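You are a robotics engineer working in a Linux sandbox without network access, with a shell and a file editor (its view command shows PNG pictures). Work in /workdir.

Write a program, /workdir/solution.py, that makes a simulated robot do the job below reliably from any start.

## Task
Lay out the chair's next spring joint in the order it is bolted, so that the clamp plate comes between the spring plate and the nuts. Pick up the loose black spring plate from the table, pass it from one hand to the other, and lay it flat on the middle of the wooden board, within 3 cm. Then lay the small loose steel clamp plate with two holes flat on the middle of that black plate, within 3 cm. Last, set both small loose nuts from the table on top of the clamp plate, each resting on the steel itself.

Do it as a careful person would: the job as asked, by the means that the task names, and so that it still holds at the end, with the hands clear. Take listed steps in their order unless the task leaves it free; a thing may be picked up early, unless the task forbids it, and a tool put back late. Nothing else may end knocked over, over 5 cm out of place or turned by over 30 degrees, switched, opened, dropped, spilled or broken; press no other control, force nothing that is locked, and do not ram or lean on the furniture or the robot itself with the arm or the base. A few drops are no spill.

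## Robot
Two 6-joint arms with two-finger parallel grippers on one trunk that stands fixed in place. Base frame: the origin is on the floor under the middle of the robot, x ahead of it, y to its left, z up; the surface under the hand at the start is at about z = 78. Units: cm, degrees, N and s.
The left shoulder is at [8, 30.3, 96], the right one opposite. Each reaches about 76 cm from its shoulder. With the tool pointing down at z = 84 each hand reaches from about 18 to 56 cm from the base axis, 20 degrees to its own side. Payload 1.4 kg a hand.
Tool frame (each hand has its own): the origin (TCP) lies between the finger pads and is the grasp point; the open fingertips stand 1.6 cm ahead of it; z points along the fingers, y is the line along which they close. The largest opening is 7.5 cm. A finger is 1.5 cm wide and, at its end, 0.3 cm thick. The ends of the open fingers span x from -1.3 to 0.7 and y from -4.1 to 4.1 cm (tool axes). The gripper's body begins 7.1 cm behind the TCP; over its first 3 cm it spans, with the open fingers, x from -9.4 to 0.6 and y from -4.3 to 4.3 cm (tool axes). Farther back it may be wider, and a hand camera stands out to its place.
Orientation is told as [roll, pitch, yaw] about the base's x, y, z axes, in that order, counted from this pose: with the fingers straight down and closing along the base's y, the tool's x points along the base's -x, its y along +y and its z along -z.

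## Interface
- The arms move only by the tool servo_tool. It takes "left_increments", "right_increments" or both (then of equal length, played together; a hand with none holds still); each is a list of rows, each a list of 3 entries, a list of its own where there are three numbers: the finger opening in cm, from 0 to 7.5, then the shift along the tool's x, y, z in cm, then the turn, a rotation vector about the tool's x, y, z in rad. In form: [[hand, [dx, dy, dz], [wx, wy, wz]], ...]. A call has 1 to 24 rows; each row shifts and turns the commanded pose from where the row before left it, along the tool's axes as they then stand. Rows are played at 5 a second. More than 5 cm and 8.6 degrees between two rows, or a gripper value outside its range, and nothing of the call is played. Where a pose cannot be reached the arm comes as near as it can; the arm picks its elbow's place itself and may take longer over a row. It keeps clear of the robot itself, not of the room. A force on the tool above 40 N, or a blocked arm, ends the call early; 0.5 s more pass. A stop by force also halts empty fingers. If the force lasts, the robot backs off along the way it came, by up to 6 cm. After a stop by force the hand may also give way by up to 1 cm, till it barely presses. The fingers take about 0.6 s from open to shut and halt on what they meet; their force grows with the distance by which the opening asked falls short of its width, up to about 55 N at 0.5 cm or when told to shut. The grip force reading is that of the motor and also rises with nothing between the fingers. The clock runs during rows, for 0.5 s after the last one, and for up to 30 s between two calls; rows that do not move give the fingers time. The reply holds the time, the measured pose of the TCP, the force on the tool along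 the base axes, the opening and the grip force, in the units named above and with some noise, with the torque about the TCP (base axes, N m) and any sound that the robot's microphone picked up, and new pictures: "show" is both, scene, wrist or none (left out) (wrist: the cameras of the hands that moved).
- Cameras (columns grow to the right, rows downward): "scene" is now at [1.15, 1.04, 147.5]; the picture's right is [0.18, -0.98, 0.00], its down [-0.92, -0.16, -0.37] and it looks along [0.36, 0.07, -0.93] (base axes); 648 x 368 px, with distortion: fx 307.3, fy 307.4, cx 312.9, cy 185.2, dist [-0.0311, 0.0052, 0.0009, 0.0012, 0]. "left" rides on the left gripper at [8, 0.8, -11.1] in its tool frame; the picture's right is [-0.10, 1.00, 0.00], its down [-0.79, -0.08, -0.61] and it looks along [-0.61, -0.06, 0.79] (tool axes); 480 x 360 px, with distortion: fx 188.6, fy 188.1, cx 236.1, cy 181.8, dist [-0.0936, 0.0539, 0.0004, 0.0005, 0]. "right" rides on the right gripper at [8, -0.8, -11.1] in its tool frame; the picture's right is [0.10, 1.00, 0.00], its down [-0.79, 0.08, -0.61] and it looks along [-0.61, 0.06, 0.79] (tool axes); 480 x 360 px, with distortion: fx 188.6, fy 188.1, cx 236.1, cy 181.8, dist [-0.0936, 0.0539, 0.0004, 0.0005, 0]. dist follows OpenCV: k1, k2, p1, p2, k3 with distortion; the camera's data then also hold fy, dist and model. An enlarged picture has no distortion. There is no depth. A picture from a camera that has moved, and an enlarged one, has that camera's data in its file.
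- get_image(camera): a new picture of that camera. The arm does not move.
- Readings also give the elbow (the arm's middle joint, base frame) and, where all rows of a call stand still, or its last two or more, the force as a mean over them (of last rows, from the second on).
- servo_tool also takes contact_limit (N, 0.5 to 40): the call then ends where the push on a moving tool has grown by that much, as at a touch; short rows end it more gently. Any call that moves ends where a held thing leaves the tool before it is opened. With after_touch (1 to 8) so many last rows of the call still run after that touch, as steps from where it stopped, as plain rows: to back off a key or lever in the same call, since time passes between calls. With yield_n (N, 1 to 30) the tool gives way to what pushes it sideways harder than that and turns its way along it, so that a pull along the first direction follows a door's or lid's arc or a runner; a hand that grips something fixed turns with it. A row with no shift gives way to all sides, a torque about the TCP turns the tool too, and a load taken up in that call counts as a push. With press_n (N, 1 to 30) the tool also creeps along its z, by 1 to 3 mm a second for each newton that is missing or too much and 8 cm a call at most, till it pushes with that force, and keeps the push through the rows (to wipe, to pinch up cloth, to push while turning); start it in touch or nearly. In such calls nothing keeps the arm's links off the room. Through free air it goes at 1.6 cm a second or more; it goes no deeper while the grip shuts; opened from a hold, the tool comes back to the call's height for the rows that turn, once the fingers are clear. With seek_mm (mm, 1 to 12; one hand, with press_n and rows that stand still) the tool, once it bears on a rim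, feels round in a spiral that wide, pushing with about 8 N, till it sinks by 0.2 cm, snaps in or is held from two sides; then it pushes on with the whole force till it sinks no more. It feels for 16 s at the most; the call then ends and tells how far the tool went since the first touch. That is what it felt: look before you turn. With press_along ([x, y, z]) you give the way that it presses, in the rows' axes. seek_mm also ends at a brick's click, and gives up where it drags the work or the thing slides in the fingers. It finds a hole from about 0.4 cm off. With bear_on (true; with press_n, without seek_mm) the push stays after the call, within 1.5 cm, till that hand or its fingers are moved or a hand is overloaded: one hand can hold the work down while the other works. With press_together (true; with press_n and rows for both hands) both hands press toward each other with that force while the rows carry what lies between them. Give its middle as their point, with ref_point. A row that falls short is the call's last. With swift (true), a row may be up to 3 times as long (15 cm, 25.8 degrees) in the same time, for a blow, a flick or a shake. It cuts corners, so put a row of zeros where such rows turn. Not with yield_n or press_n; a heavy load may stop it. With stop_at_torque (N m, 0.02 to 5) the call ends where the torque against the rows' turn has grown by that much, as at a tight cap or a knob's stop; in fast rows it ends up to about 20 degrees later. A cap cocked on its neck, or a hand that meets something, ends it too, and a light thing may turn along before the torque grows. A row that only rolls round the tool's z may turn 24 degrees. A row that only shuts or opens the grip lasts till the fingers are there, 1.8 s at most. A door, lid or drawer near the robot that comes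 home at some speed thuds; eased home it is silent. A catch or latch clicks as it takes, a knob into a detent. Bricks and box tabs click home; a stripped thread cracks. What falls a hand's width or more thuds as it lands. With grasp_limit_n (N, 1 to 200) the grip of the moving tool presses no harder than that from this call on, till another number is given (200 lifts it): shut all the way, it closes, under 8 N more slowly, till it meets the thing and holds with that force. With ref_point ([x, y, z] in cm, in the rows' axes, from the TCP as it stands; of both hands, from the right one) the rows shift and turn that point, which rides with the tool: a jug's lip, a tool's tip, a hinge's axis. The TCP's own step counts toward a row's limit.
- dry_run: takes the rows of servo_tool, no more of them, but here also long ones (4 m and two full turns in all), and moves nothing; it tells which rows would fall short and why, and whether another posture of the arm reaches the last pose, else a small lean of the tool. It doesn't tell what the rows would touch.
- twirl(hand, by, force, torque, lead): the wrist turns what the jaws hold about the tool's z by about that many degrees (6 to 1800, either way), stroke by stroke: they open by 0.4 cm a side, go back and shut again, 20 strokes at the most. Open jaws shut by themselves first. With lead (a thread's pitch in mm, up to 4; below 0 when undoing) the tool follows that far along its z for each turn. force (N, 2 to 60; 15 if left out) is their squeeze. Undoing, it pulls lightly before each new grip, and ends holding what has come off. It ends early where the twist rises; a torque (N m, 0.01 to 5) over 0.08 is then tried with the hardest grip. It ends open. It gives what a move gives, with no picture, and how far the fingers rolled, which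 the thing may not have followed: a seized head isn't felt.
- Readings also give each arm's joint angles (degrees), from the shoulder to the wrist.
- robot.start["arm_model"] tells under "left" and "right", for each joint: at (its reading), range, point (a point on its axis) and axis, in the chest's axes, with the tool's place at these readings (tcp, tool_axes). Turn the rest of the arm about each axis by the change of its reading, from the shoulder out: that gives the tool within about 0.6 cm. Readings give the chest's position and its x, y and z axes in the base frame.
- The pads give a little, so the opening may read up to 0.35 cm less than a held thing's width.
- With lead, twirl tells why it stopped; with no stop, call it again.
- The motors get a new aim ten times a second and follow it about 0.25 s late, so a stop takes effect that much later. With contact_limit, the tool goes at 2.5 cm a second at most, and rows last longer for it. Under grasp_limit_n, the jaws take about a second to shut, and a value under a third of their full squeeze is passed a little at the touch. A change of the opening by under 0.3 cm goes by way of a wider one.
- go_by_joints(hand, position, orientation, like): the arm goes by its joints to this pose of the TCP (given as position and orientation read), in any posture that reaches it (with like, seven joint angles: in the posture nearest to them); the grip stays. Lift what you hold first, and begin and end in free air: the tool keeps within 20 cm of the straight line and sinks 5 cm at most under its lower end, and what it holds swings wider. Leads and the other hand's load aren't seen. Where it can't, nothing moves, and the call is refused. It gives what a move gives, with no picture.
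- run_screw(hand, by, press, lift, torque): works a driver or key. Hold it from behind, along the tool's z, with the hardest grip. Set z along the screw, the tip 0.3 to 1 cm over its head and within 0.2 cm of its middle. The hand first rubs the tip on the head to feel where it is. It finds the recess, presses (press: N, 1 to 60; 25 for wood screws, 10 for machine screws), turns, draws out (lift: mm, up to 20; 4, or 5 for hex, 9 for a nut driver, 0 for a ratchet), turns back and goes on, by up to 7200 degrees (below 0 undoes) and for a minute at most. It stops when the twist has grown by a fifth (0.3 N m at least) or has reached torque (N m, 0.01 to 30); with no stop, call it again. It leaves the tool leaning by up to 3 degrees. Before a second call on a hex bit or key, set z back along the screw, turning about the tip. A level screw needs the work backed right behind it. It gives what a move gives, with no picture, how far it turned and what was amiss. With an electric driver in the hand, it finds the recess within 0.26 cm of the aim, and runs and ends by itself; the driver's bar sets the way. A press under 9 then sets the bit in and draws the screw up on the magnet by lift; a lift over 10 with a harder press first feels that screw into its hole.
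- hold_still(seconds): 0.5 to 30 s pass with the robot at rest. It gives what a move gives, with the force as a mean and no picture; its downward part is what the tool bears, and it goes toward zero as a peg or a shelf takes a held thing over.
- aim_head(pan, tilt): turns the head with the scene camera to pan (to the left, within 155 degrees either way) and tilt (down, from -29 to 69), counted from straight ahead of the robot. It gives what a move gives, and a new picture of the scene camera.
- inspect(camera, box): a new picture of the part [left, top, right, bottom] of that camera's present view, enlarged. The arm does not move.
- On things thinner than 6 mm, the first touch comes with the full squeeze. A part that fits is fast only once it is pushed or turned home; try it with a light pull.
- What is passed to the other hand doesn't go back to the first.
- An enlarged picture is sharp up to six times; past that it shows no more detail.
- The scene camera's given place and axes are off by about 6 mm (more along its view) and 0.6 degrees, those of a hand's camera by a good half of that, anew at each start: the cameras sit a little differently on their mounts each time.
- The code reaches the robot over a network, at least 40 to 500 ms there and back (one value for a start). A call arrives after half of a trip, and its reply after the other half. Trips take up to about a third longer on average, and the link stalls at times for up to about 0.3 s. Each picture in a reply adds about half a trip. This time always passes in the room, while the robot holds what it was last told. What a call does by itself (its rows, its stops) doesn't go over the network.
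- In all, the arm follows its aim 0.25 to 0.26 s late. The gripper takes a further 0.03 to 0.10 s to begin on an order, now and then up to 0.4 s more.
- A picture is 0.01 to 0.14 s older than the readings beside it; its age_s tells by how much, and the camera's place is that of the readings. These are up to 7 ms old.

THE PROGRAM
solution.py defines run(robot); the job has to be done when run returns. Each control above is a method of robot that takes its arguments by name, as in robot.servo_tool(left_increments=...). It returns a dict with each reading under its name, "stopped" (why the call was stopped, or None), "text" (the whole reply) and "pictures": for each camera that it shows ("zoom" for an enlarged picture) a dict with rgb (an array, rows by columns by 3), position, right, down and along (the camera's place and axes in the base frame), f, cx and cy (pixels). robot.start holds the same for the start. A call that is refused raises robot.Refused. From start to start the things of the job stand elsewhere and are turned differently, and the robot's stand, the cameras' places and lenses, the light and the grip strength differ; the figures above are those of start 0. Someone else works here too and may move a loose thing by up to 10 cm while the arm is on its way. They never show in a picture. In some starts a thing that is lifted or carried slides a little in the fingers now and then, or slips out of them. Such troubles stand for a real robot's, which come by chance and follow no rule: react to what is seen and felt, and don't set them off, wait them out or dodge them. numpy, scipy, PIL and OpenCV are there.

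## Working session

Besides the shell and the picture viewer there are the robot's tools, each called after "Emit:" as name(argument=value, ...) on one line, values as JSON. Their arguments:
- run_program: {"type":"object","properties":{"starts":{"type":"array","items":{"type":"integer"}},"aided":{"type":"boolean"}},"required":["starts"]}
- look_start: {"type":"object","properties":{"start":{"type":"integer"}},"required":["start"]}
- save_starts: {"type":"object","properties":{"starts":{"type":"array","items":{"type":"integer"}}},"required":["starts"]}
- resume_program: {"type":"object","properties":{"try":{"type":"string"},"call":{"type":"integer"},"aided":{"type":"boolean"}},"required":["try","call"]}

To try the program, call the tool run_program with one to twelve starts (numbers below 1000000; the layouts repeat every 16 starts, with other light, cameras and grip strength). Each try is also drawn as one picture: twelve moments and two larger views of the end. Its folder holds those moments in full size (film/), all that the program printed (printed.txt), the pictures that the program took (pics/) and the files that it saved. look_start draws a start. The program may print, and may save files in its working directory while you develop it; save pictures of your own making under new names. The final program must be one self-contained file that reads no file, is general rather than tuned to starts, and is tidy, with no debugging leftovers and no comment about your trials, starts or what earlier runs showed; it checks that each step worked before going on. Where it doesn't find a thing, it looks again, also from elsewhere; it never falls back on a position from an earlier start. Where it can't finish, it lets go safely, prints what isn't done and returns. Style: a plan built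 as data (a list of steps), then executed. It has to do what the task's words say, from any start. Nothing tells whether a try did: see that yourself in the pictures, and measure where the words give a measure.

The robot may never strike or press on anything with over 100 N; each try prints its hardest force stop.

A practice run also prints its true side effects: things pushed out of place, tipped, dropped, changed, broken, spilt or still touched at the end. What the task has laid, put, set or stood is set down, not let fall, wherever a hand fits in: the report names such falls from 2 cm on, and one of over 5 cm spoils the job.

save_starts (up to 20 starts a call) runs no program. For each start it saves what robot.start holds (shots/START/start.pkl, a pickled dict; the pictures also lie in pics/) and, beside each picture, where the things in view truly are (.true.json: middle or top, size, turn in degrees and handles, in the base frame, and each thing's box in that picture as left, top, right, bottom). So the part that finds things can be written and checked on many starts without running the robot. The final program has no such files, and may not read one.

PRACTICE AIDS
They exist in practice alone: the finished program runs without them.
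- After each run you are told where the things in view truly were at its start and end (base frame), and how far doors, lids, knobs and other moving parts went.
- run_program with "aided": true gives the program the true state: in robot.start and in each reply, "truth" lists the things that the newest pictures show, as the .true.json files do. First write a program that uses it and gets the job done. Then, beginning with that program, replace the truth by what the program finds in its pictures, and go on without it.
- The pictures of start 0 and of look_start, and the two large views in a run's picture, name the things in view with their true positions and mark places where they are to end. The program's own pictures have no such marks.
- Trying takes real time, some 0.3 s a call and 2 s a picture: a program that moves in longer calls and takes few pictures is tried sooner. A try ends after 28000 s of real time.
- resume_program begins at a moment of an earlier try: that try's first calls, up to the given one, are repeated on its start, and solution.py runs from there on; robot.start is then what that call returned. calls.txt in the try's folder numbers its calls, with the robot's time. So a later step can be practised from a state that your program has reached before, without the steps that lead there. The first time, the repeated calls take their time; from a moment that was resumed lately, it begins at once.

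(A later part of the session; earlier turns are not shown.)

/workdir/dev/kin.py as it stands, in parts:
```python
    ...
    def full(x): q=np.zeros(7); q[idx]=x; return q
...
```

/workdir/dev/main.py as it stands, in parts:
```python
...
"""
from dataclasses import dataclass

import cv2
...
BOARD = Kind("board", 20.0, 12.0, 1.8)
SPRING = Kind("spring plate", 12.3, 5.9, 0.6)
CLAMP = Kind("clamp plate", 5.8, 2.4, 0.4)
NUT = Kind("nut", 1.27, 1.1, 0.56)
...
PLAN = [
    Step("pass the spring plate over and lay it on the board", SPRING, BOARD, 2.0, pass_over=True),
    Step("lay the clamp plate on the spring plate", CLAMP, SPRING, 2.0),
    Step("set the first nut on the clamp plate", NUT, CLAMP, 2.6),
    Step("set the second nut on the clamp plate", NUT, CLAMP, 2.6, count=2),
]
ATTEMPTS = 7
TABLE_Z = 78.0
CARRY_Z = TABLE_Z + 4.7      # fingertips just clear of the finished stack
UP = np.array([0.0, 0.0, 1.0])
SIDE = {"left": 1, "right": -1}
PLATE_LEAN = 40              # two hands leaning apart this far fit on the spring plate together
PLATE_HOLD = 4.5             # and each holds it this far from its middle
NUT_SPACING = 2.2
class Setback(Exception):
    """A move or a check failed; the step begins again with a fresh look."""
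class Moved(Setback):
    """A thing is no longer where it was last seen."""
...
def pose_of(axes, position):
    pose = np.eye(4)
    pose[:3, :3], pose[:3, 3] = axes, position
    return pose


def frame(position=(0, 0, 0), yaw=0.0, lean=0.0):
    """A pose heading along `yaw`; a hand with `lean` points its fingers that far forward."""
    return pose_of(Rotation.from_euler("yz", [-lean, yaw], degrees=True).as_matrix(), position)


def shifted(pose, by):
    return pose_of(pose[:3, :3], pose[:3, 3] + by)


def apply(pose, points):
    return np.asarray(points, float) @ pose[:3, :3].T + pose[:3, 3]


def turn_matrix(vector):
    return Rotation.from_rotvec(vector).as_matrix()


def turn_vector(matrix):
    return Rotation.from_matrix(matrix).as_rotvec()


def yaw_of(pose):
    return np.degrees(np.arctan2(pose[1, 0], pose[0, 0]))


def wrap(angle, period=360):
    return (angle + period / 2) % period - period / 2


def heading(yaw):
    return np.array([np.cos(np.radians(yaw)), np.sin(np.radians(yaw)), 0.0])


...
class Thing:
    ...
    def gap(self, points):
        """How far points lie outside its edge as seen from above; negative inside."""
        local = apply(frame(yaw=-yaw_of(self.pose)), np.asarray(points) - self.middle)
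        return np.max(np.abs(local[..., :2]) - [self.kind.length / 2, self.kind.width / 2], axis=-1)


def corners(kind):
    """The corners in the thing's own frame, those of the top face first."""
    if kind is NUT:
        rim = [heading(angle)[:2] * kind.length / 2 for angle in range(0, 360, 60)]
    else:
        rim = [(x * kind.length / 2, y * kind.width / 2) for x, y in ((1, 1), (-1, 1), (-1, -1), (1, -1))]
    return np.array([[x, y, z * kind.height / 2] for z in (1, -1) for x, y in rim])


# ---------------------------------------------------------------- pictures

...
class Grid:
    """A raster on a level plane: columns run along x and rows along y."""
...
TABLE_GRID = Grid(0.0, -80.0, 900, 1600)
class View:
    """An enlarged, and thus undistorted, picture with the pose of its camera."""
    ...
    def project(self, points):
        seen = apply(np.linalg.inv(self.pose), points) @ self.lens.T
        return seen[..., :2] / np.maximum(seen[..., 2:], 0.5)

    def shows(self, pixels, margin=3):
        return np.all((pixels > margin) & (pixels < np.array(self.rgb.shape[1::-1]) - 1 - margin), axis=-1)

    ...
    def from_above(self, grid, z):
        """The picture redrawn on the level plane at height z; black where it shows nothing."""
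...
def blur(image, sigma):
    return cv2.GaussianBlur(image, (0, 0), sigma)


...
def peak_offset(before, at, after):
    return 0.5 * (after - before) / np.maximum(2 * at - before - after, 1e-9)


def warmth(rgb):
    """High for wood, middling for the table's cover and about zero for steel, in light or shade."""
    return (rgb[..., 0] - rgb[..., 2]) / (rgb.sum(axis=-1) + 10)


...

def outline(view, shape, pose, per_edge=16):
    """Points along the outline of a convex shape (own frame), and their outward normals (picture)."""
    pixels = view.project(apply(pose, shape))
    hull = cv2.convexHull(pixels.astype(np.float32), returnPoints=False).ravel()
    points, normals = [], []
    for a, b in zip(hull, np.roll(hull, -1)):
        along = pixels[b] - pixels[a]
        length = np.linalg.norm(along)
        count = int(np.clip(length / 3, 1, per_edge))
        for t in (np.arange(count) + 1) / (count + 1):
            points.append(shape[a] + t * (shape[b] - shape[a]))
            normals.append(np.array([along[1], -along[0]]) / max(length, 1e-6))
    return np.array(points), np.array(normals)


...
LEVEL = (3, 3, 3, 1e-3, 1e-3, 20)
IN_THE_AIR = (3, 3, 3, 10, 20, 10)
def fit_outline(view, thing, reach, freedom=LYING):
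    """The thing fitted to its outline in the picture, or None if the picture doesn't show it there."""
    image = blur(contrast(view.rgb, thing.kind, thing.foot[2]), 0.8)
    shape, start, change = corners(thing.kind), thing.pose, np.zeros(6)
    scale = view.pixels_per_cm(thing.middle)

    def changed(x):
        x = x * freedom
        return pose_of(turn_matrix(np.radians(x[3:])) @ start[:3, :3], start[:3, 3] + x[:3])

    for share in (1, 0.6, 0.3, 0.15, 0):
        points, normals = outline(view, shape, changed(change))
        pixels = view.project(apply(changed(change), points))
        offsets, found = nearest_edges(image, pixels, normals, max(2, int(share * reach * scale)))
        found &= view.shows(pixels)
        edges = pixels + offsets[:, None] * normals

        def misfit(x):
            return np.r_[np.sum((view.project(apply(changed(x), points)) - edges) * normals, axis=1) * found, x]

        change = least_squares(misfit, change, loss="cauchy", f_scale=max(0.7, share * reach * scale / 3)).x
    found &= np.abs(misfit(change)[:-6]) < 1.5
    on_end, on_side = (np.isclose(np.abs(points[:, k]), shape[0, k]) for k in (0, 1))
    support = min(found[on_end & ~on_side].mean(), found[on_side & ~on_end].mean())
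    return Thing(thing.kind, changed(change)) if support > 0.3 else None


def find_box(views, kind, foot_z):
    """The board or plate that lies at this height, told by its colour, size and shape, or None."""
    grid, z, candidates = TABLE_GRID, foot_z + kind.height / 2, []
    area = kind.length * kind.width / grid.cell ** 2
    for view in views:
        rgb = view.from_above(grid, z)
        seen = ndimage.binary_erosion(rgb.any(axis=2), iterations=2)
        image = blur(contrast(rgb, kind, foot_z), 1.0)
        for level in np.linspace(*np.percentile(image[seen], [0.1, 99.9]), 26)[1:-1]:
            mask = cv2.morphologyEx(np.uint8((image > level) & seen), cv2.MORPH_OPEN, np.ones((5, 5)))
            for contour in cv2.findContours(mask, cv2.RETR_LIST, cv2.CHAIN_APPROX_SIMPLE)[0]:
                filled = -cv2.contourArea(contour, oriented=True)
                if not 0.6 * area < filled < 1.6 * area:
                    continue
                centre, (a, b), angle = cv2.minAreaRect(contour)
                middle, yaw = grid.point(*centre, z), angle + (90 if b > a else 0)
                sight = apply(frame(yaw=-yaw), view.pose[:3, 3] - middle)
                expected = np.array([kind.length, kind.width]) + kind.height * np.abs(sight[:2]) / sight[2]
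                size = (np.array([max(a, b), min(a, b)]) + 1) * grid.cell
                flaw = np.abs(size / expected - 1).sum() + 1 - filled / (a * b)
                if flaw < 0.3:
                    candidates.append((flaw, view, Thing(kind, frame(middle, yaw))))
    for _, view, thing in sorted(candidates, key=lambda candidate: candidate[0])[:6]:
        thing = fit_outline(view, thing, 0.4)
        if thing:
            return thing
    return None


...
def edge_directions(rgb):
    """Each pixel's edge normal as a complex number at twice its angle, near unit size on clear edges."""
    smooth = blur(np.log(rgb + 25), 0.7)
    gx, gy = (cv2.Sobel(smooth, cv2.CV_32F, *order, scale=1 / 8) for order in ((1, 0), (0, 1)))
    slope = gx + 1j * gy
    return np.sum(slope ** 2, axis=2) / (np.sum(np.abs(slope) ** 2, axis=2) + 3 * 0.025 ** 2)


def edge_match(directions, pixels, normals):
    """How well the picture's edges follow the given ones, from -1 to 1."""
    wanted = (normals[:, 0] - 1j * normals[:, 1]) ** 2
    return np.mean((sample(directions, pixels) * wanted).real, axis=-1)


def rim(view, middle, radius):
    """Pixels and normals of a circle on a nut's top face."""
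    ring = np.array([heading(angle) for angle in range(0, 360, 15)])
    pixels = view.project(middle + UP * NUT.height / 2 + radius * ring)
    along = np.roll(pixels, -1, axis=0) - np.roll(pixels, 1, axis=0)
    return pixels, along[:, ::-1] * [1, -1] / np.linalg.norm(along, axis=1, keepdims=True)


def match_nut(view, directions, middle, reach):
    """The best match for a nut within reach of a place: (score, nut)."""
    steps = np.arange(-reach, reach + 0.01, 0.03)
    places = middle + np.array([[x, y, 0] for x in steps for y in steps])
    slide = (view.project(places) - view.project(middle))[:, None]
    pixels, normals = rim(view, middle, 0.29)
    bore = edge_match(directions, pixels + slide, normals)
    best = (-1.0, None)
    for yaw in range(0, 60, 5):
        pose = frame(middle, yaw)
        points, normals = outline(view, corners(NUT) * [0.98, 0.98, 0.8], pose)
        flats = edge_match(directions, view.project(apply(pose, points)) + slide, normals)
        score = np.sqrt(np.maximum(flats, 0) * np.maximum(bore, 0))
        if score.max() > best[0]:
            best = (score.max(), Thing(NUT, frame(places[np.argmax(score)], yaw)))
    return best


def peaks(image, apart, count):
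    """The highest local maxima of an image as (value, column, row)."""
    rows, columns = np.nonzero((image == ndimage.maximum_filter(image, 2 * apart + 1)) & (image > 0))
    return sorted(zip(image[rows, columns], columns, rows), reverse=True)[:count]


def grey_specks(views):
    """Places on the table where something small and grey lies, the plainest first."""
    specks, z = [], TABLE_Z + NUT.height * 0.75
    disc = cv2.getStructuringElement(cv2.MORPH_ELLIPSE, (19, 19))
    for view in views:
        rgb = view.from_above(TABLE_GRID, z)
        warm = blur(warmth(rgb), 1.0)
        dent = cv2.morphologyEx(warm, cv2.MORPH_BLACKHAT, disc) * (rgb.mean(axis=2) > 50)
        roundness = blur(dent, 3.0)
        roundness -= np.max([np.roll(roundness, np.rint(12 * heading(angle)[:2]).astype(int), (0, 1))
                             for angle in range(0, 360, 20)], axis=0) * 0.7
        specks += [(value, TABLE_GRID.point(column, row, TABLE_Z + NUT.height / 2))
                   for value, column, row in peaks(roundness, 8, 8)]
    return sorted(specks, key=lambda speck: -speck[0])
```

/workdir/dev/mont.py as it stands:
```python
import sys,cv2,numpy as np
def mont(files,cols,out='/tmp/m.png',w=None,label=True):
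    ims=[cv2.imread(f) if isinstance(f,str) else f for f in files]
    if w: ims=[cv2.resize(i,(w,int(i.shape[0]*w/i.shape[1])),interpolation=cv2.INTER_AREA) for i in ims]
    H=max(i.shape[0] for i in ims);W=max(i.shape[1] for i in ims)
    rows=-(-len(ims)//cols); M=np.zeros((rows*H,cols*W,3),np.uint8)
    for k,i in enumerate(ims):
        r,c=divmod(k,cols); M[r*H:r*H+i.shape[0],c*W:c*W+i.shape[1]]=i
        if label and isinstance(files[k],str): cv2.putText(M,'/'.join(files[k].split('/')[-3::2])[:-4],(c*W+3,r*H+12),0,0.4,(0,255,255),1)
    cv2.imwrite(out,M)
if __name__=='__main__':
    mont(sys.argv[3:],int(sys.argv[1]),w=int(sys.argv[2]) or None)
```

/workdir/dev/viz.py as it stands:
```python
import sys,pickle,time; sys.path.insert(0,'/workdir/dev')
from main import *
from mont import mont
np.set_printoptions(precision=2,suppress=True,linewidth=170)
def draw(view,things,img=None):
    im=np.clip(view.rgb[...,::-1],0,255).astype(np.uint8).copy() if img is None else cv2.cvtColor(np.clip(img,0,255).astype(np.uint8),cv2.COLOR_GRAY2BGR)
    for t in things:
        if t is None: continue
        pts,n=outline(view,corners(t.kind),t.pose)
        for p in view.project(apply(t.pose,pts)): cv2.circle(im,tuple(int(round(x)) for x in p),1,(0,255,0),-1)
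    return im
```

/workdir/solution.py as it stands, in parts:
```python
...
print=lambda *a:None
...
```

```bash
cd /workdir; python - <<'E'
s=open('dev/main.py').read()
s=s.replace('''    shape, start, change = corners(thing.kind), thing.pose, np.zeros(6)
''','''    shape, start, change = visible_shape(thing.kind), thing.pose, np.zeros(6)
''')
s=s.replace('''def outline(view''','''def visible_shape(kind):
    """The clamp plate's sides mirror what it lies on, so only its top face stands out."""
    return corners(kind)[:4] if kind is CLAMP else corners(kind)


def outline(view''')
s=s.replace('''    grid, z, candidates = TABLE_GRID, foot_z + kind.height / 2, []
''','''    heights = visible_shape(kind)[:, 2]
    grid, z, candidates = TABLE_GRID, foot_z + kind.height / 2, []
''').replace('''        rgb = view.from_above(grid, z)
        seen =''','''        rgb = view.from_above(grid, z + heights.mean())
        seen =''').replace('+ kind.height * np.abs(sight','+ np.ptp(heights) * np.abs(sight')
s+='''

# ---------------------------------------------------------------- finding a hand

def grain(rgb):
    """The fine texture of the table's cover in a top view, and where the bare cover shows."""
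    light, warm = rgb.mean(axis=2), warmth(rgb)
    likely = (light > 45) & (warm > 0.03)
    usual = np.median(warm[likely]) if likely.any() else 1
    bare = np.float32(ndimage.binary_erosion((np.abs(warm - usual) < 0.085) & (light > 35), iterations=2))

    def mean(image, sigma):
        return blur(image * bare, sigma) / (blur(bare, sigma) + 1e-4)

    light = np.log(light + 5)
    detail = mean(light, 1.2) - mean(light, 4)
    return detail / np.sqrt(mean(detail ** 2, 4) + 1e-6) * bare, bare


class TableMap:
    """The table's grain as the scene camera sees it."""
    PATCH = 16

    def __init__(self, views):
        textures, masks = zip(*(grain(view.from_above(TABLE_GRID, TABLE_Z)) for view in views))
        self.texture = sum(textures) / np.maximum(sum(masks), 1)
        self.bare = sum(masks) > 0

    def bare_spot(self, near, radius):
        """The place closest to `near` with only bare table for that radius around it."""
        room = ndimage.distance_transform_edt(self.bare) * TABLE_GRID.cell
        rows, columns = np.nonzero(room[::5, ::5] >= min(radius, 0.8 * room.max()))
        spots = TABLE_GRID.point(5 * columns, 5 * rows, np.full(len(rows), TABLE_Z)).T
        return spots[np.argmin(np.linalg.norm(spots - near, axis=1))]

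    def matches(self, view, reach):
        """Pixels of the view, and the places on the table whose grain they show."""
        size, half, cell = 400, self.PATCH, TABLE_GRID.cell
        centre = (view.pose[:2, 3] + 12 * view.pose[:2, 2] - [TABLE_GRID.x, TABLE_GRID.y]) / cell
        left, top = np.int64(centre) - size // 2
        grid = Grid(*TABLE_GRID.point(left, top, 0)[:2], size, size)
        texture, bare = grain(view.from_above(grid, TABLE_Z))
        pixels, places = [], []
        for row in range(half, size - half, half):
            for column in range(half, size - half, half):
                patch = np.s_[row - half:row + half + 1, column - half:column + half + 1]
                point = grid.point(column, row, TABLE_Z)
                sight = view.pose[:3, 3] - point
                y, x, span = top + row - half - reach, left + column - half - reach, 2 * (half + reach) + 1
                around = self.texture[y:y + span, x:x + span]
                if bare[patch].mean() < 0.75 or sight[2] < 0.2 * np.linalg.norm(sight) or around.shape != (span, span):
                    continue
                score = cv2.matchTemplate(around, texture[patch], cv2.TM_CCORR) / texture[patch].size
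                _, best, _, (u, v) = cv2.minMaxLoc(score)
                if best > 0.3 and 0 < u < 2 * reach and 0 < v < 2 * reach:
                    found = u + peak_offset(*score[v, u - 1:u + 2]), v + peak_offset(*score[v - 1:v + 2, u])
                    pixels.append(view.project(point))
                    places.append(grid.point(column + found[0] - reach, row + found[1] - reach, TABLE_Z))
        return np.array(pixels), np.array(places)

    def register(self, view):
        """Correct the pose of a hand camera's view; tells whether that worked."""
        guess = view.pose
        for nudge in (0, 0.7, -0.7, 1.4, -1.4):
            view.pose = shifted(guess, UP * nudge)
            if all(self.refine(view, guess, *stage) for stage in ((40, 0.25, 10), (10, 0.12, 14), (4, 0.12, 18))):
                return True
        view.pose = guess
        return False

    def refine(self, view, guess, reach, tolerance, needed):
        pixels, places = self.matches(view, reach)
        if len(pixels) < needed:
            return False
        agree = cv2.findHomography(pixels, places[:, :2], cv2.RANSAC, tolerance, maxIters=5000)[1].ravel() > 0
        if agree.sum() < needed:
            return False

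        def misfit(x):
            view.pose = pose_of(turn_matrix(x[3:] * 0.05) @ guess[:3, :3], guess[:3, 3] + x[:3])
            return np.r_[(view.project(places[agree]) - pixels[agree]).ravel(), x]

        return np.median(np.abs(misfit(least_squares(misfit, np.zeros(6), loss="soft_l1").x))) < 2.5


def find_fingertips(view, opening):
    """The point midway between the fingertips in the camera's own frame, or None."""
    light = blur(view.rgb[..., 0], 0.8)
    rows, columns = light.shape
    level = (np.percentile(light, 3) + np.median(light[:rows // 2])) / 2
    labels = ndimage.label(ndimage.binary_opening(light < level))[0]
    sights = []
    for bottom in (labels[-3, :columns // 2], labels[-3, columns // 2:]):
        if not bottom.any():
            return None
        v, u = np.nonzero(labels == np.bincount(bottom[bottom > 0]).argmax())
        tip = u[v <= v.min() + 0.006 * view.lens[0, 0]].mean(), v.min() - 0.5, 1
        sights.append(np.linalg.solve(view.lens, tip))
    return np.mean(sights, axis=0) * (opening + 0.37) / max(np.linalg.norm(sights[0] - sights[1]), 1e-6)


# ---------------------------------------------------------------- moving a hand

TOOL_FROM_TIPS = pose_of(np.diag([-1, 1, -1]), [0.55, 0, 1.55])
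TIPS_FROM_TOOL = np.linalg.inv(TOOL_FROM_TIPS)
FREE, CARRY, CAREFUL, TOUCH = (3.0, 7.0), (1.5, 4.0), (0.6, 2.0), (0.25, 1.0)      # cm and degrees a row


class Hand:
    """One arm.  Its poses are those of the fingertips' leading corner, midway between the fingers."""

    def __init__(self, robot, name):
        self.robot, self.name, self.side = robot, name, SIDE[name]
        self.model = robot.start["arm_model"][name]
        self.chest = pose_of(np.transpose(robot.start["chest axes"]), robot.start["chest position"])
        self.shoulder = apply(self.chest, self.model["point"][0])
        self.twist, self.offset = np.eye(3), np.zeros(3)      # the true pose less the read one
        self.lag = np.zeros(3)                                # what joint friction holds back
        self.opening = 7.5
        self.note(robot.start)
        self.aim = self.read
        self.mount = np.linalg.inv(self.read) @ View(robot.start["pictures"][name]).pose
        self.knows_its_fingers = False

    def note(self, reply):
        axes = Rotation.from_euler("xyz", reply[self.name + "_orientation"], degrees=True).as_matrix()
        self.read = pose_of(axes @ TOOL_FROM_TIPS[:3, :3], reply[self.name + "_position"]) @ TIPS_FROM_TOOL
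        self.width = reply[self.name + "_gripper_width"]

    @property
    def pose(self):
        return pose_of(self.twist @ self.read[:3, :3], self.read[:3, 3] + self.offset)

    @property
    def position(self):
        return self.pose[:3, 3]

    def holds(self, kind):
        return self.opening < kind.width and -0.5 < self.width - kind.width < 0.3

    def play(self, rows):
        for first in range(0, len(rows), 24):
            reply = self.robot.servo_tool(**{self.name + "_increments": rows[first:first + 24]})
            self.note(reply)
            if reply["stopped"]:
                self.aim = self.read
                raise Setback(f"the {self.name} arm was stopped: {reply['stopped']}")

    def go(self, target, pace=FREE, trimmed=False):
        """Move the fingertips straight to a pose.  Trimmed moves make up for the last one's shortfall."""
        if not trimmed:
            self.lag = np.zeros(3)
        start = self.aim
        self.aim = pose_of(self.twist.T @ target[:3, :3], target[:3, 3] - self.offset + self.lag)
        way, turn = self.aim[:3, 3] - start[:3, 3], turn_vector(start[:3, :3].T @ self.aim[:3, :3])
        count = 1 + int(max(np.linalg.norm(way) / pace[0], np.degrees(np.linalg.norm(turn)) / pace[1]))
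        tools = [pose_of(start[:3, :3] @ turn_matrix(t * turn), start[:3, 3] + t * way) @ TOOL_FROM_TIPS
                 for t in np.r_[np.linspace(0, 1, count + 1), 1]]
        steps = [np.linalg.inv(a) @ b for a, b in zip(tools, tools[1:])]
        self.play([[self.opening, step[:3, 3].tolist(), turn_vector(step[:3, :3]).tolist()] for step in steps])
        self.lag = self.aim[:3, 3] - self.read[:3, 3]
        if np.linalg.norm(self.lag) > 2.5:
            self.aim = self.read
            raise Setback(f"the {self.name} arm fell short of its goal")
        self.lag = np.clip(self.lag, -0.8, 0.8)

    def set_opening(self, opening, stages=1):
        openings = np.linspace(self.width, opening, stages + 1)[1:].clip(0, 7.5).tolist() + [opening]
        self.opening = opening
        self.play([[value, [0, 0, 0], [0, 0, 0]] for value in openings])

    def picture(self, box):
        return View(self.robot.inspect(camera=self.name, box=box)["pictures"]["zoom"])

    def look(self, table):
        """Take a picture and learn from it where the hand truly is."""
        view = self.picture([70, 0, 410, 255])
        view.pose = self.pose @ self.mount
        if not table.register(view):
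            raise Setback(f"the {self.name} camera doesn't recognise the table")
        true = view.pose @ np.linalg.inv(self.mount)
        self.twist, self.offset = true[:3, :3] @ self.read[:3, :3].T, true[:3, 3] - self.read[:3, 3]
        return view

    def look_closely(self):
        view = self.picture([160, 70, 320, 190])
        view.pose = self.pose @ self.mount
        return view

    def measure_fingers(self):
        """Learn how the camera sits on its mount, from the open fingers seen against bare table."""
        tips = find_fingertips(self.picture([150, 75, 330, 210]), self.width)
        if tips is not None and np.linalg.norm(apply(self.mount, tips)) < 1.5:
            self.mount = shifted(self.mount, -apply(self.mount, tips))
            self.knows_its_fingers = True

    def forward(self, joints):
        """The fingertips' pose for these joint angles."""
        model, total = self.model, self.chest
        for axis, point, angle in zip(model["axis"], model["point"], np.radians(joints - model["at"])):
            turn = turn_matrix(np.multiply(axis, angle))
            total = total @ pose_of(turn, point - turn @ point)
        return total @ pose_of(np.transpose(model["tool_axes"]), model["tcp"]) @ TIPS_FROM_TOOL

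    def shortfall(self, target):
        """How far the arm stays from a pose if it keeps clear of its joint limits and of full stretch."""
        low, high = np.transpose(self.model["range"])
        margin = np.array([5, 5, -1, 5, 5, 5, 5])
        low, high = np.maximum(low + margin, [-180, -180, -1, 28, -180, 0, -180]), high - margin

        def miss(joints):
            pose = self.forward(joints)
            return np.r_[pose[:3, 3] - target[:3, 3], 20 * (pose[:3, :3] - target[:3, :3]).ravel()]

        return np.linalg.norm(least_squares(miss, [0, 30, 0, 100, 20, 90, 0], bounds=(low, high), max_nfev=25).fun)
'''
open('dev/main.py','w').write(s)
E
cat > /tmp/b.py <<'E'
import sys; sys.path.insert(0,'/workdir/dev')
from viz import *
o=[]
class R: pass
def crop(v,n,k):
    c=v.project(n.middle).round().astype(int); r=int(90/k); im=np.clip(v.rgb[c[1]-r:c[1]+r,c[0]-r:c[0]+r,::-1],0,255).astype(np.uint8); im=cv2.resize(im,None,fx=k,fy=k,interpolation=cv2.INTER_CUBIC)
    for p in np.r_[v.project(apply(n.pose,corners(NUT))),rim(v,n.middle,.29)[0][::2]]: cv2.circle(im,tuple(((p-c+r+.5)*k).astype(int).tolist()),1,(0,255,0),-1)
    return im
for s in [2,4, 7, 9, 12,13, 14, 15]:
    L=pickle.load(open(f'/workdir/runs/004_start{s}/log.pkl','rb'))
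    r=R(); r.start=pickle.load(open(f'/workdir/shots/{s}/start.pkl','rb')); h=Hand(r,'left')
    V=[View(l[1]['pictures']['zoom']) for l in L[1:]]; M=TableMap(V[:2])
    m0=h.mount[:3,3].copy(); h.note(L[4][2]); h.picture=lambda b:V[3]; h.measure_fingers()
    c=find_box(V[:2],CLAMP,78); h.note(L[5][2]); h.picture=lambda b:V[4]; t=time.time(); h.look(M); t=time.time()-t; c2=fit_outline(V[4],c,.5)
    h.note(L[7][2]); h.picture=lambda b:V[6]; h.look(M); h.picture=lambda b:V[7]; h.look_closely()
    q=min([q for v,q in grey_specks(V[:2])],key=lambda q:np.linalg.norm(q-h.position)); s1,n=match_nut(V[2],edge_directions(V[2].rgb),q,.36); s2,n2=match_nut(V[7],edge_directions(V[7].rgb),n.middle,.45)
    print(s,m0,h.mount[:3,3]-m0,'clamp',round(yaw_of(c.pose),1),c2 and (c2.middle-c.middle,round(yaw_of(c2.pose),1)),'nut',round(s1,2),round(s2,2),(q-n.middle)[:2],(n2.middle-n.middle)[:2],round(yaw_of(n.pose)),round(yaw_of(n2.pose)),round(t,2))
    o+=[crop(V[2],n,5),crop(V[7],n2,3)]
mont(o,6)
E
python /tmp/b.py | sed 's/np.float64//g;s/array//g'
```

```text
2 [-7.6   0.7  12.61] [0. 0. 0.] clamp 90.2 (([ 0.11,  0.17, -0.  ]), (90.3)) nut 0.62 0.77 [0.09 0.09] [0.18 0.03] 35 30 0.1
4 [-7.51  0.92 12.57] [ 0.26 -0.37 -0.22] clamp 90.5 (([ 0.11,  0.3 , -0.  ]), (90.5)) nut 0.83 0.74 [0.06 0.12] [0.15 0.03] 30 30 0.1
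7 [-7.59  0.84 12.57] [ 0.08 -0.22  0.5 ] clamp 90.0 (([ 0.06,  0.23, -0.  ]), (90.4)) nut 0.76 0.61 [0.06 0.  ] [0.15 0.  ] 15 25 0.11
9 [-7.52  0.69 12.63] [0. 0. 0.] clamp 90.2 (([0.07, 0.22, 0.  ]), (90.4)) nut 0.74 0.68 [ 0.06 -0.03] [ 0.12 -0.03] 40 30 0.11
12 [-7.57  0.67 12.62] [0.46 0.22 0.1 ] clamp 90.0 (([ 0.12,  0.17, -0.  ]), (89.2)) nut 0.72 0.74 [0.09 0.06] [0.15 0.  ] 30 30 0.1
13 [-7.42  0.71 12.61] [-0.06  0.62  0.19] clamp 90.2 (([ 0.09,  0.23, -0.  ]), (90.3)) nut 0.74 0.68 [0.12 0.09] [0.18 0.  ] 25 30 0.1
14 [-7.56  0.67 12.6 ] [0. 0. 0.] clamp 89.7 (([ 0.1 ,  0.27, -0.  ]), (89.0)) nut 0.77 0.7 [0.03 0.06] [0.15 0.03] 25 30 0.12
15 [-7.6   0.78 12.62] [ 0.31  0.14 -0.32] clamp 89.9 (([ 0.09,  0.27, -0.  ]), (90.1)) nut 0.83 0.54 [-0.03  0.03] [0.12 0.  ] 30 30 0.12
```

View /tmp/m.png

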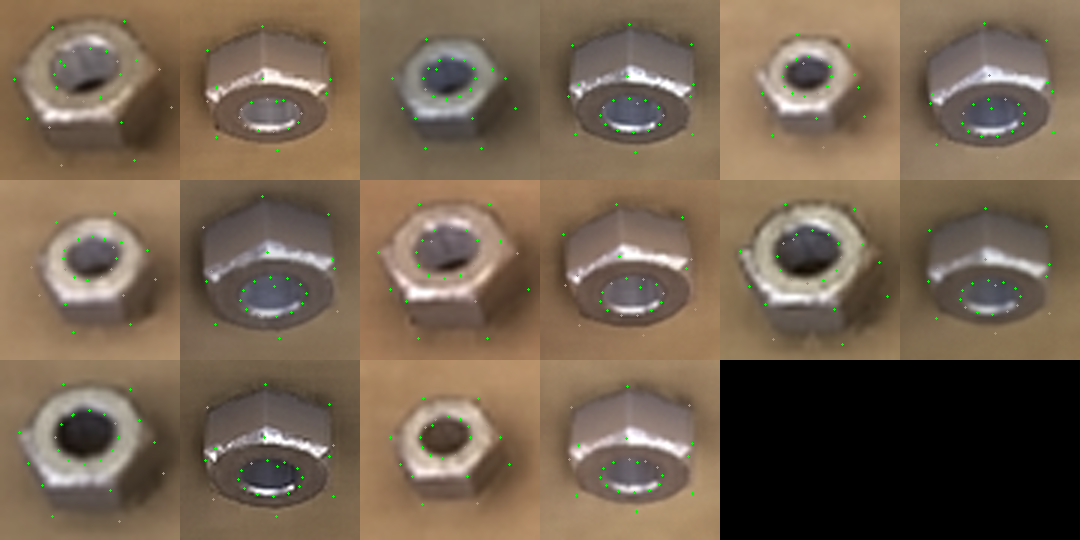

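```bash
cd /workdir; python - <<'E'
s=open('dev/main.py').read()
s=s.replace('''    if kind is NUT:
        rim = [heading(angle)[:2] * kind.length / 2 for angle in range(0, 360, 60)]
    else:
        rim = [(x * kind.length / 2, y * kind.width / 2) for x, y in ((1, 1), (-1, 1), (-1, -1), (1, -1))]
    return np.array([[x, y, z * kind.height / 2] for z in (1, -1) for x, y in rim])
''','''    if kind is NUT:
        chamfer = [heading(angle) * kind.width * 0.48 + UP * kind.height / 2 for angle in range(0, 360, 30)]
        return np.array(chamfer + [heading(angle) * kind.length / 2 + UP * z * kind.height
                                   for z in (0.35, -0.35) for angle in range(0, 360, 60)])
    signs = [[x, y, z] for z in (1, -1) for x, y in ((1, 1), (-1, 1), (-1, -1), (1, -1))]
    return np.multiply(signs, [kind.length, kind.width, kind.height]) / 2
''').replace('corners(NUT) * [0.98, 0.98, 0.8]','corners(NUT)')
s+='''

# ---------------------------------------------------------------- looking over the table

@dataclass(frozen=True)
class Vantage:
    """Where the head looks, where the left hand waits (the right mirrors it), and what is searched."""
    pan: float
    tilt: float
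    park: tuple
    x_span: tuple
    y_spans: tuple


VANTAGES = [
    Vantage(0, 60, (24, 47, 94), (24, 66), ((-8, 46), (-30, 24), (-58, -4))),
    Vantage(6, 54, (18, 54, 96), (20, 76), ((12, 62), (-14, 36), (-40, 10), (-66, -16))),
    Vantage(-6, 66, (20, 40, 102), (20, 58), ((10, 50), (-14, 26), (-38, 2), (-62, -22))),
]
NUT_SCORE = 0.5


class Scene:
    """What the scene camera shows: the table's map, the loose parts and the stack so far."""

    def __init__(self, robot):
        self.robot, self.vantage, self.camera = robot, None, None
        self.height_error = None
        self.table, self.things, self.nuts = None, {}, []

    def enlarge(self, low, high):
        """An enlarged picture of the level area between two corners."""
        area = np.array([[x, y, low[2]] for x in (low[0], high[0]) for y in (low[1], high[1])])
        pixels = np.clip(self.camera.project(area), 0, self.camera.rgb.shape[1::-1])
        box = [int(value) for value in (*pixels.min(axis=0), *pixels.max(axis=0))]
        view = View(self.robot.inspect(camera="scene", box=box)["pictures"]["zoom"])
        view.pose[2, 3] -= self.height_error or 0
        return view

    def survey(self, vantage, with_nuts):
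        if vantage is not self.vantage:
            self.vantage = vantage
            self.camera = View(self.robot.aim_head(pan=vantage.pan, tilt=vantage.tilt)["pictures"]["scene"])
        near, far = vantage.x_span
        views = [self.enlarge((near, right, TABLE_Z), (far, left, TABLE_Z)) for right, left in vantage.y_spans]
        if self.height_error is None:
            self.gauge_height(views)
        self.table = TableMap(views)
        board = find_box(views, BOARD, TABLE_Z)
        self.things = {BOARD: board}
        close = [self.enlarge(board.top - [7, 11, 0], board.top + [7, 11, 0])] if board else []
        for kind in (SPRING, CLAMP):
            self.things[kind] = self.find_on_stack(close, kind) or find_box(views, kind, TABLE_Z)
        self.nuts = self.find_nuts(views, close) if with_nuts else []

    def gauge_height(self, views):
        """Correct the camera's height over the table by how large the board looks."""
        board = find_box(views, BOARD, TABLE_Z)
        whole = [view for view in views if board and view.shows(view.project(apply(board.pose, corners(BOARD)))).all()]
        heights = [fit.foot[2] for fit in (fit_outline(view, board, 0.3, LEVEL) for view in whole) if fit]
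        if heights:
            self.height_error = np.mean(heights) - TABLE_Z
            for view in views:
                view.pose[2, 3] -= self.height_error

    def flat_things(self):
        """The board and plates that were found, the uppermost first."""
        return sorted(filter(None, self.things.values()), key=lambda thing: -thing.top[2])

    def surface_z(self, point):
        return next((thing.top[2] for thing in self.flat_things() if thing.gap(point) < 0), TABLE_Z)

    def find_on_stack(self, views, kind):
        for support in self.flat_things():
            thing = find_box(views, kind, support.top[2])
            if thing and support.gap(thing.middle) < 0:
                return thing
        return None

    def find_nuts(self, views, close):
        """Up to two nuts, on the stack or on the table."""
        nuts, close = [], [(view, edge_directions(view.rgb)) for view in close]
        places = [place for view, directions in close for thing in self.flat_things()
                  for place in ring_shapes(view, directions, thing) if self.surface_z(place) == thing.top[2]]
        places += [place for _, place in grey_specks(views) if self.surface_z(place) == TABLE_Z]
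        for place in places:
            if len(nuts) == 2 or any(np.linalg.norm((nut.middle - place)[:2]) < 0.9 for nut in nuts):
                continue
            showing = [pair for pair in close if pair[0].shows(pair[0].project(place), 30)]
            if not showing and len(close) < 7:
                view = self.enlarge(place - [7, 11, 0], place + [7, 11, 0])
                showing = [(view, edge_directions(view.rgb))]
                close += showing
            score, nut = match_nut(*showing[0], place, 0.36) if showing else (0, None)
            if score > NUT_SCORE:
                nuts.append(nut)
        return nuts

    def all_of(self, kind):
        return self.nuts if kind is NUT else list(filter(None, [self.things.get(kind)]))

    def laid(self, step):
        """The step's parts that lie where it wants them."""
        base = self.things.get(step.onto)
        return [thing for thing in self.all_of(step.part)
                if base and abs(thing.foot[2] - base.top[2]) < 0.05 and base.gap(thing.middle) < -0.3
                and np.linalg.norm(thing.foot - base.top) < step.within]

    def loose(self, step):
        return [thing for thing in self.all_of(step.part) if thing not in self.laid(step)]

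    def done(self, step):
        return len(self.laid(step)) >= step.count


# ---------------------------------------------------------------- doing the steps

@dataclass(frozen=True)
class Grasp:
    """A hand leaning by `lean`, turned by `turn` against the part, `behind` cm short of its middle."""
    hand: Hand
    turn: float
    lean: float
    behind: float
    opening: float

    def at(self, foot, yaw):
        """The fingertips' pose with the part standing on `foot` and heading along `yaw`."""
        return frame(foot - self.behind * heading(yaw + self.turn), yaw + self.turn, self.lean)

    def on(self, thing):
        return self.at(thing.foot, yaw_of(thing.pose))


def at_height(pose, z):
    return shifted(pose, UP * (z - pose[2, 3]))


class Job:
    def __init__(self, robot):
        self.robot = robot
        self.hands = [Hand(robot, name) for name in SIDE]
        self.scene = Scene(robot)
        self.taker = None      # the hand that the spring plate has been passed to

    def execute(self, plan):
        """Work on the first step that isn't done until none is left; returns those that remain."""
        tried = dict.fromkeys(plan, 0)
        while True:
            remaining = self.take_stock(plan)
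            if not remaining or not self.can_begin(remaining[0]) or tried[remaining[0]] == ATTEMPTS:
                return remaining
            step = remaining[0]
            tried[step] += 1
            print(step.title)
            try:
                self.carry_out(step)
            except (Setback, self.robot.Refused) as setback:
                print("  setback:", setback)
                self.let_go()

    def can_begin(self, step):
        return bool(self.scene.things.get(step.onto) and self.scene.loose(step))

    def take_stock(self, plan):
        """With the hands out of the way, see which steps remain; looks from elsewhere if a part is missing."""
        for vantage in VANTAGES:
            for hand in self.hands:
                self.park(hand, vantage)
            self.scene.survey(vantage, with_nuts=True)
            first = next((k for k, step in enumerate(plan) if not self.scene.done(step)), len(plan))
            if first == len(plan) or self.can_begin(plan[first]):
                break
        return plan[first:]

    def carry_out(self, step):
        part = min(self.scene.loose(step), key=lambda thing: thing.middle[0])
        if not step.pass_over:
            grasp = self.pick(part, self.hands, step)
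        elif self.taker:
            grasp = self.pick(part, [self.taker], step)
        else:
            nearer = min(self.hands, key=lambda hand: np.linalg.norm(hand.shoulder - part.middle))
            grasp = self.pass_over(self.pick(part, [nearer], step))
        self.lay(grasp, step)

    def park(self, hand, vantage=VANTAGES[0]):
        place = frame(np.multiply(vantage.park, [1, hand.side, 1]), lean=10)
        if np.linalg.norm(hand.position - place[:3, 3]) > 2.5:
            self.rise(hand)
            hand.go(place)

    def rise(self, hand):
        if hand.position[2] < CARRY_Z - 0.7:
            hand.go(at_height(hand.pose, CARRY_Z), CAREFUL, trimmed=True)

    def let_go(self):
        """Set down whatever is still held, and lift the empty hands clear."""
        for hand in self.hands:
            held = next((kind for kind in (SPRING, CLAMP, NUT) if hand.holds(kind)), None)
            if held:
                with suppress(Setback):
                    hand.go(at_height(hand.pose, self.scene.surface_z(hand.position)), CAREFUL)
            with suppress(Setback):
                if hand.opening == 0:
                    hand.set_opening(min(hand.width + 1.2, 7.5), stages=3)
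                self.rise(hand)

    def awkwardness(self, hand, pose):
        """A cost for poses out of reach, or with the wrist out beyond the board, where the chair hangs over."""
        wrist = apply(pose, [5, 0, 25.5])
        return 10 * hand.shortfall(at_height(pose, CARRY_Z)) + 0.5 * max(0, wrist[0] - self.scene.things[BOARD].middle[0])

    def choose_grasp(self, part, hands, step):
        kind, others = part.kind, [thing for thing in self.scene.flat_things() + self.scene.nuts if thing is not part]
        if step.pass_over and not self.taker:
            styles = [(PLATE_LEAN, PLATE_HOLD, 0)]
        else:
            styles = [(30, 0.15, 0), (20, 0.25, 0.5), (40, 0.05, 1), (10, 0.4, 1.5), (47, 0, 3)]
        opening = min(kind.width + 1.6, 7.5)
        fingers = np.array([[x, side * (opening / 2 + y), 0] for x in (-0.8, 0, 0.8, 1.5) for y in (0, 0.6) for side in (1, -1)])
        options = []
        for hand, turn, (lean, behind, cost) in product(hands, range(0, 360, 60 if kind is NUT else 180), styles):
            grasp = Grasp(hand, turn, lean, behind, opening)
            pose = grasp.on(part)
            outward = pose[:3, 3] - hand.shoulder
            askew = abs(wrap(yaw_of(pose) - np.degrees(np.arctan2(outward[1], outward[0]))))
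            footprint = apply(frame(pose[:3, 3], yaw_of(pose)), fingers)
            room = min([thing.gap(footprint).min() for thing in others if thing.top[2] > part.foot[2] + 0.1] + [0.4])
            options.append((cost + askew / 60 + np.linalg.norm(outward) / 10 + 8 * (0.4 - room), grasp, pose))
        best, lowest = None, np.inf
        for cost, grasp, pose in sorted(options, key=lambda option: option[0]):
            if cost < lowest and (cost := cost + self.awkwardness(grasp.hand, pose)) < lowest:
                best, lowest = grasp, cost
        return best

    def sight(self, hand, thing):
        """Locate the hand, and the thing anew through its camera."""
        view = hand.look(self.scene.table)
        if thing.kind is NUT:
            view = hand.look_closely()
            score, seen = match_nut(view, edge_directions(view.rgb), thing.middle, 0.6)
            yaw = yaw_of(thing.pose) + wrap(yaw_of(seen.pose) - yaw_of(thing.pose), 60)
            seen = Thing(NUT, frame(seen.middle, yaw)) if score > 0.3 else None
        else:
            seen = fit_outline(view, thing, 0.5)
        if not seen:
            raise Moved(f"the {thing.kind.name} is not where it was")
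        return seen

    def come_down(self, hand, thing, goal, heights, press):
        """Lower the fingertips by stages onto goal(thing), looking and correcting at each stage."""
        for height in heights:
            thing = self.sight(hand, thing)
            hand.go(shifted(goal(thing), UP * height), CAREFUL, trimmed=True)
        thing = self.sight(hand, thing)
        for _ in range(3):
            if np.linalg.norm((hand.position - goal(thing)[:3, 3])[:2]) < 0.25:
                break
            hand.go(shifted(goal(thing), UP * heights[-1]), CAREFUL, trimmed=True)
        for _ in range(3):
            hand.go(shifted(goal(thing), -UP * press), TOUCH, trimmed=True)
            if hand.position[2] < goal(thing)[2, 3] + 0.12:
                break
        return thing

    def pick(self, part, hands, step):
        grasp = self.choose_grasp(part, hands, step)
        hand = grasp.hand
        self.learn_fingers(hand)
        hand.opening = grasp.opening
        hand.go(at_height(grasp.on(part), CARRY_Z + 1))
        self.come_down(hand, part, grasp.on, heights=(2.4, 1.2), press=0.15)
        hand.set_opening(0, stages=3)
        if not hand.holds(part.kind):
            raise Setback(f"the fingers closed to {hand.width} cm, not on the {part.kind.name}")
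        self.rise(hand)
        self.check_hold(hand, part.kind)
        return grasp

    def learn_fingers(self, hand):
        for radius in (9, 12):
            if not hand.knows_its_fingers:
                spot = self.scene.table.bare_spot(hand.shoulder + [38, 0, 0], radius)
                hand.opening = 7.5
                hand.go(frame(spot + [-5, 0, 6], lean=15))
                hand.measure_fingers()

    def check_hold(self, hand, kind):
        if not hand.holds(kind):
            raise Setback(f"the {kind.name} is no longer in the {hand.name} hand")

    def pass_over(self, grasp):
        """Hold the spring plate low over the board and take its free end with the other hand."""
        giver = grasp.hand
        taker = next(hand for hand in self.hands if hand is not giver)
        board = self.scene.things[BOARD]
        yaw = -90 * giver.side
        foot = np.array([min(board.middle[0], 47), board.middle[1], CARRY_Z])
        giver.go(grasp.at(foot, yaw - grasp.turn), CARRY)
        giver.look(self.scene.table)
        giver.go(grasp.at(foot, yaw - grasp.turn), CAREFUL, trimmed=True)
        self.check_hold(giver, SPRING)

        plate = Thing(SPRING, frame(foot + UP * SPRING.height / 2, yaw + 180))
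        hold = frame([-PLATE_HOLD, 0, -SPRING.height / 2 - 0.35], lean=PLATE_LEAN)
        self.learn_fingers(taker)
        taker.opening = 7.5
        taker.go(plate.pose @ shifted(hold, [-8, 0, 5]))
        taker.go(plate.pose @ shifted(hold, [-3, 0, 3.5]), CARRY)
        for stand_off in ([-1.5, 0, 2.0], [-0.7, 0, 1.2], [0, 0, 0]):
            plate = fit_outline(taker.look(self.scene.table), plate, 1.2, IN_THE_AIR)
            if not plate:
                raise Setback("the spring plate doesn't show where it is held out")
            taker.go(plate.pose @ shifted(hold, stand_off), CAREFUL, trimmed=True)
        taker.set_opening(0, stages=3)
        self.check_hold(taker, SPRING)
        giver.set_opening(7.5, stages=3)
        self.taker = taker
        giver.go(shifted(giver.pose, 2 * UP - 5 * heading(yaw)), CAREFUL, trimmed=True)
        self.park(giver)
        return Grasp(taker, 0, PLATE_LEAN, PLATE_HOLD, 7.5)

    def lay(self, grasp, step):
        hand, base = grasp.hand, self.scene.things[step.onto]
        grasp = min((replace(grasp, turn=turn) for turn in (0, 180)),
                    key=lambda option: self.awkwardness(hand, option.at(base.top, yaw_of(base.pose))))
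        along = 0.0
        if step.part is NUT:
            taken = [apply(np.linalg.inv(base.pose), nut.middle)[0] for nut in self.scene.laid(step)]
            along = taken[0] - np.copysign(NUT_SPACING, taken[0]) if taken else -heading(grasp.turn)[0] * NUT_SPACING / 2

        def goal(thing):
            return grasp.at(thing.top + along * thing.pose[:3, 0], yaw_of(thing.pose))

        hand.go(at_height(goal(base), CARRY_Z), CARRY)
        self.come_down(hand, base, goal, heights=(1.0,), press=0.1)
        self.check_hold(hand, step.part)
        hand.set_opening(min(step.part.width + 1.2, 7.5), stages=4)
        self.rise(hand)


def run(robot):
    for step in Job(robot).execute(PLAN):
        print("not done:", step.title)
'''
s=s.replace('''def grey_specks(''','''def ring_shapes(view, directions, support):
    """Places on a thing's top where edges run round in two rings, as on a nut."""
    grid = Grid(*(support.middle[:2] - 12), 240, 240)
    z = support.top[2] + NUT.height / 2
    columns, rows = np.meshgrid(range(grid.columns), range(grid.rows))
    places = np.moveaxis(grid.point(columns, rows, np.full(rows.shape, z)), 0, -1)
    inside, middle = support.gap(places) < 0, places[120, 120]
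    slide = (view.project(places[inside]) - view.project(middle))[:, None]
    score = np.float64(inside)
    for radius in (0.29, 0.55):
        pixels, normals = rim(view, middle, radius)
        score[inside] *= np.maximum(edge_match(directions, pixels + slide, normals), 0)
    return [places[row, column] for value, column, row in peaks(score, 5, 4) if value > 0.1]


def grey_specks(''')
s=s.replace("from dataclasses import dataclass\n","from contextlib import suppress\nfrom dataclasses import dataclass, replace\nfrom itertools import product\n")
open('dev/main.py','w').write(s)
E
cat > dev/hooks.py <<'E'


# ======== development logging only
import pickle as _pk, traceback as _tb
np.set_printoptions(precision=2,suppress=True,linewidth=200)
_LOG=[]; _REC=[]
def _log(*a): _LOG.append(' '.join(str(x) for x in a))
def _P(p): return f"{p[:3,3]}{Rotation.from_matrix(p[:3,:3]).as_euler('xyz',degrees=True).round(1)}"
def _T(t): return 'None' if t is None else t.kind.name+_P(t.pose)
def _nz(): return sum(1 for r in _REC if r[0]=='inspect')-1
class _Rec:
    def __init__(s,r): s._r=r; s.start=r.start; s.Refused=r.Refused
    def __getattr__(s,n):
        def f(**k):
            try: r=getattr(s._r,n)(**k)
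            except s.Refused as e: _REC.append((n,k,str(e))); raise
            _REC.append((n,k,dict(r,pictures={c:dict(p,rgb=cv2.imencode('.png',p['rgb'])[1]) for c,p in (r.get('pictures') or {}).items()})))
            extra=[l for l in r['text'].split('\n') if n=='servo_tool' and not l.startswith(('left','right','time','chest','head'))]
            if extra: _log('   !!',extra)
            if n=='inspect' and r.get('truth') and k['camera']!='scene': _log('      truth',[(t['name'][-9:],t['centre'],t['yaw'],t['tilt']) for t in r['truth'] if 'plate' in t['name'] or 'nut' in t['name']])
            return r
        return f
def _wrap(o,n,after):
    g=o[n] if isinstance(o,dict) else getattr(o,n)
    def f(*a,**k):
        r=g(*a,**k); after(r,*a,**k); return r
    o.__setitem__(n,f) if isinstance(o,dict) else setattr(o,n,f)
_wrap(Hand,'go',lambda r,h,t,*a,**k:_log(f'  #{len(_REC)} t{_REC[-1][2]["time"]}',h.name[0],'go',_P(t),'err',h.position-t[:3,3],'lag',h.lag,'F',_REC[-1][2][h.name+'_wrist_force'],'w',h.width))
_wrap(Hand,'set_opening',lambda r,h,o,*a,**k:_log(f'  #{len(_REC)}',h.name[0],'GRIP',round(o,2),'w',h.width,'N',_REC[-1][2][h.name+'_gripper_force'],_P(h.pose)))
_wrap(Hand,'look',lambda r,h,*a,**k:_log(f'    z{_nz()}',h.name[0],'look',_P(h.pose),'off',h.offset,np.degrees(turn_vector(h.twist)).round(1)))
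_wrap(Hand,'measure_fingers',lambda r,h,*a:_log(f'    z{_nz()}',h.name[0],'FINGERS',h.knows_its_fingers,h.mount[:3,3]))
_wrap(Job,'sight',lambda r,*a,**k:_log('    sight',_T(r)))
_wrap(Job,'choose_grasp',lambda r,*a,**k:_log('  GRASP',r.hand.name,r.turn,r.lean,r.behind))
_wrap(Scene,'survey',lambda r,s,*a,**k:_log(f'SURVEY z{_nz()}',s.height_error and round(s.height_error,2),*[_T(t) for t in list(s.things.values())+s.nuts]))
_wrap(globals(),'match_nut',lambda r,*a,**k:_log(f'      nut? z{_nz()} {r[0]:.2f}',_T(r[1])))
_wrap(globals(),'fit_outline',lambda r,v,t,reach,fr=None,*a,**k:fr is IN_THE_AIR and _log('    AIR',_T(r)))
_print=print
def print(*a): _print(*a); _log('>>>',*a)
_run=run
def run(robot):
    try: _run(_Rec(robot))
    except Exception: _log(_tb.format_exc()); raise
    finally:
        if not getattr(robot,'_replay',False):
            open('log.txt','w').write('\n'.join(_LOG)+'\n'); _pk.dump((robot.start,_REC),open('rec.pkl','wb'))
E
sed -i "s/if not getattr(robot,'_replay',False):/if type(robot).__name__!='Replay':/" dev/hooks.py
echo 'cd /workdir; cat dev/main.py dev/hooks.py > solution.py; python -c "import solution"' > dev/build.sh; sh dev/build.sh
```

```text
(no output)
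```

Emit:
run_program(starts=[0], aided=true)

```text
start 0: the program ran to its end; ended at 172 s after 137 calls; force stops 0; side effects: none; picture: runs/005_start0/film.png
truly, at the start (base frame, cm): new spring plate middle [36.9, -15.1, 78.3], turned 0.0 degrees; backing board top [40.0, 9.0, 79.8], turned -90.0 degrees; loose clamp plate middle [31.3, 21.2, 78.2], turned 0.0 degrees; swivel rocker chair middle [75.0, 34.1, 106.3], turned -114.0 degrees; combination spanner middle [67.0, -4.2, 78.3], turned -172.0 degrees; release button of the drill battery middle [67.0, -7.1, 80.7], slid to -0.0 (shut 0.0, open 0.2); drill battery middle [66.4, -11.9, 80.8], turned 87.0 degrees
truly, at the end (base frame, cm): new spring plate middle [39.2, 11.3, 80.1], turned 89.0 degrees; backing board top [40.0, 9.0, 79.8], turned -90.0 degrees; loose clamp plate middle [31.3, 21.2, 78.2], turned 0.0 degrees; upper rear outer nut middle [40.0, 29.0, 78.3], turned -90.0 degrees; upper rear inner nut middle [45.0, 24.0, 78.3], turned -90.0 degrees
truly, parts that move: release button of the drill battery slides from 0 (shut) to 2 (open) mm: -0 at the start, -0 to -0 on the way, -0 at the end; drill trigger slides from 0 (shut) to 8 (open) mm: -0 at the start, -0 to -0 on the way, -0 at the end; drill chuck turns from 0 (shut) to 360 (open) degrees: -0 at the start, -0 to -0 on the way, -0 at the end
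pass the spring plate over and lay it on the board
  setback: the right arm fell short of its goal
pass the spring plate over and lay it on the board
  setback: the right arm fell short of its goal
pass the spring plate over and lay it on the board
  setback: the right arm fell short of its goal
pass the spring plate over and lay it on the board
  setback: the right arm fell short of its goal
pass the spring plate over and lay it on the board
  setback: the right arm fell short of its goal
pass the spring plate over and lay it on the board
  setback: the fingers closed to 0.01 cm, not on the spring plate
pass the spring plate over and lay it on the board
  setback: the board is not where it was
not done: pass the spring plate over and lay it on the board
not done: lay the clamp plate on the spring plate
not done: set the first nut on the clamp plate
not done: set the second nut on the clamp plate
```

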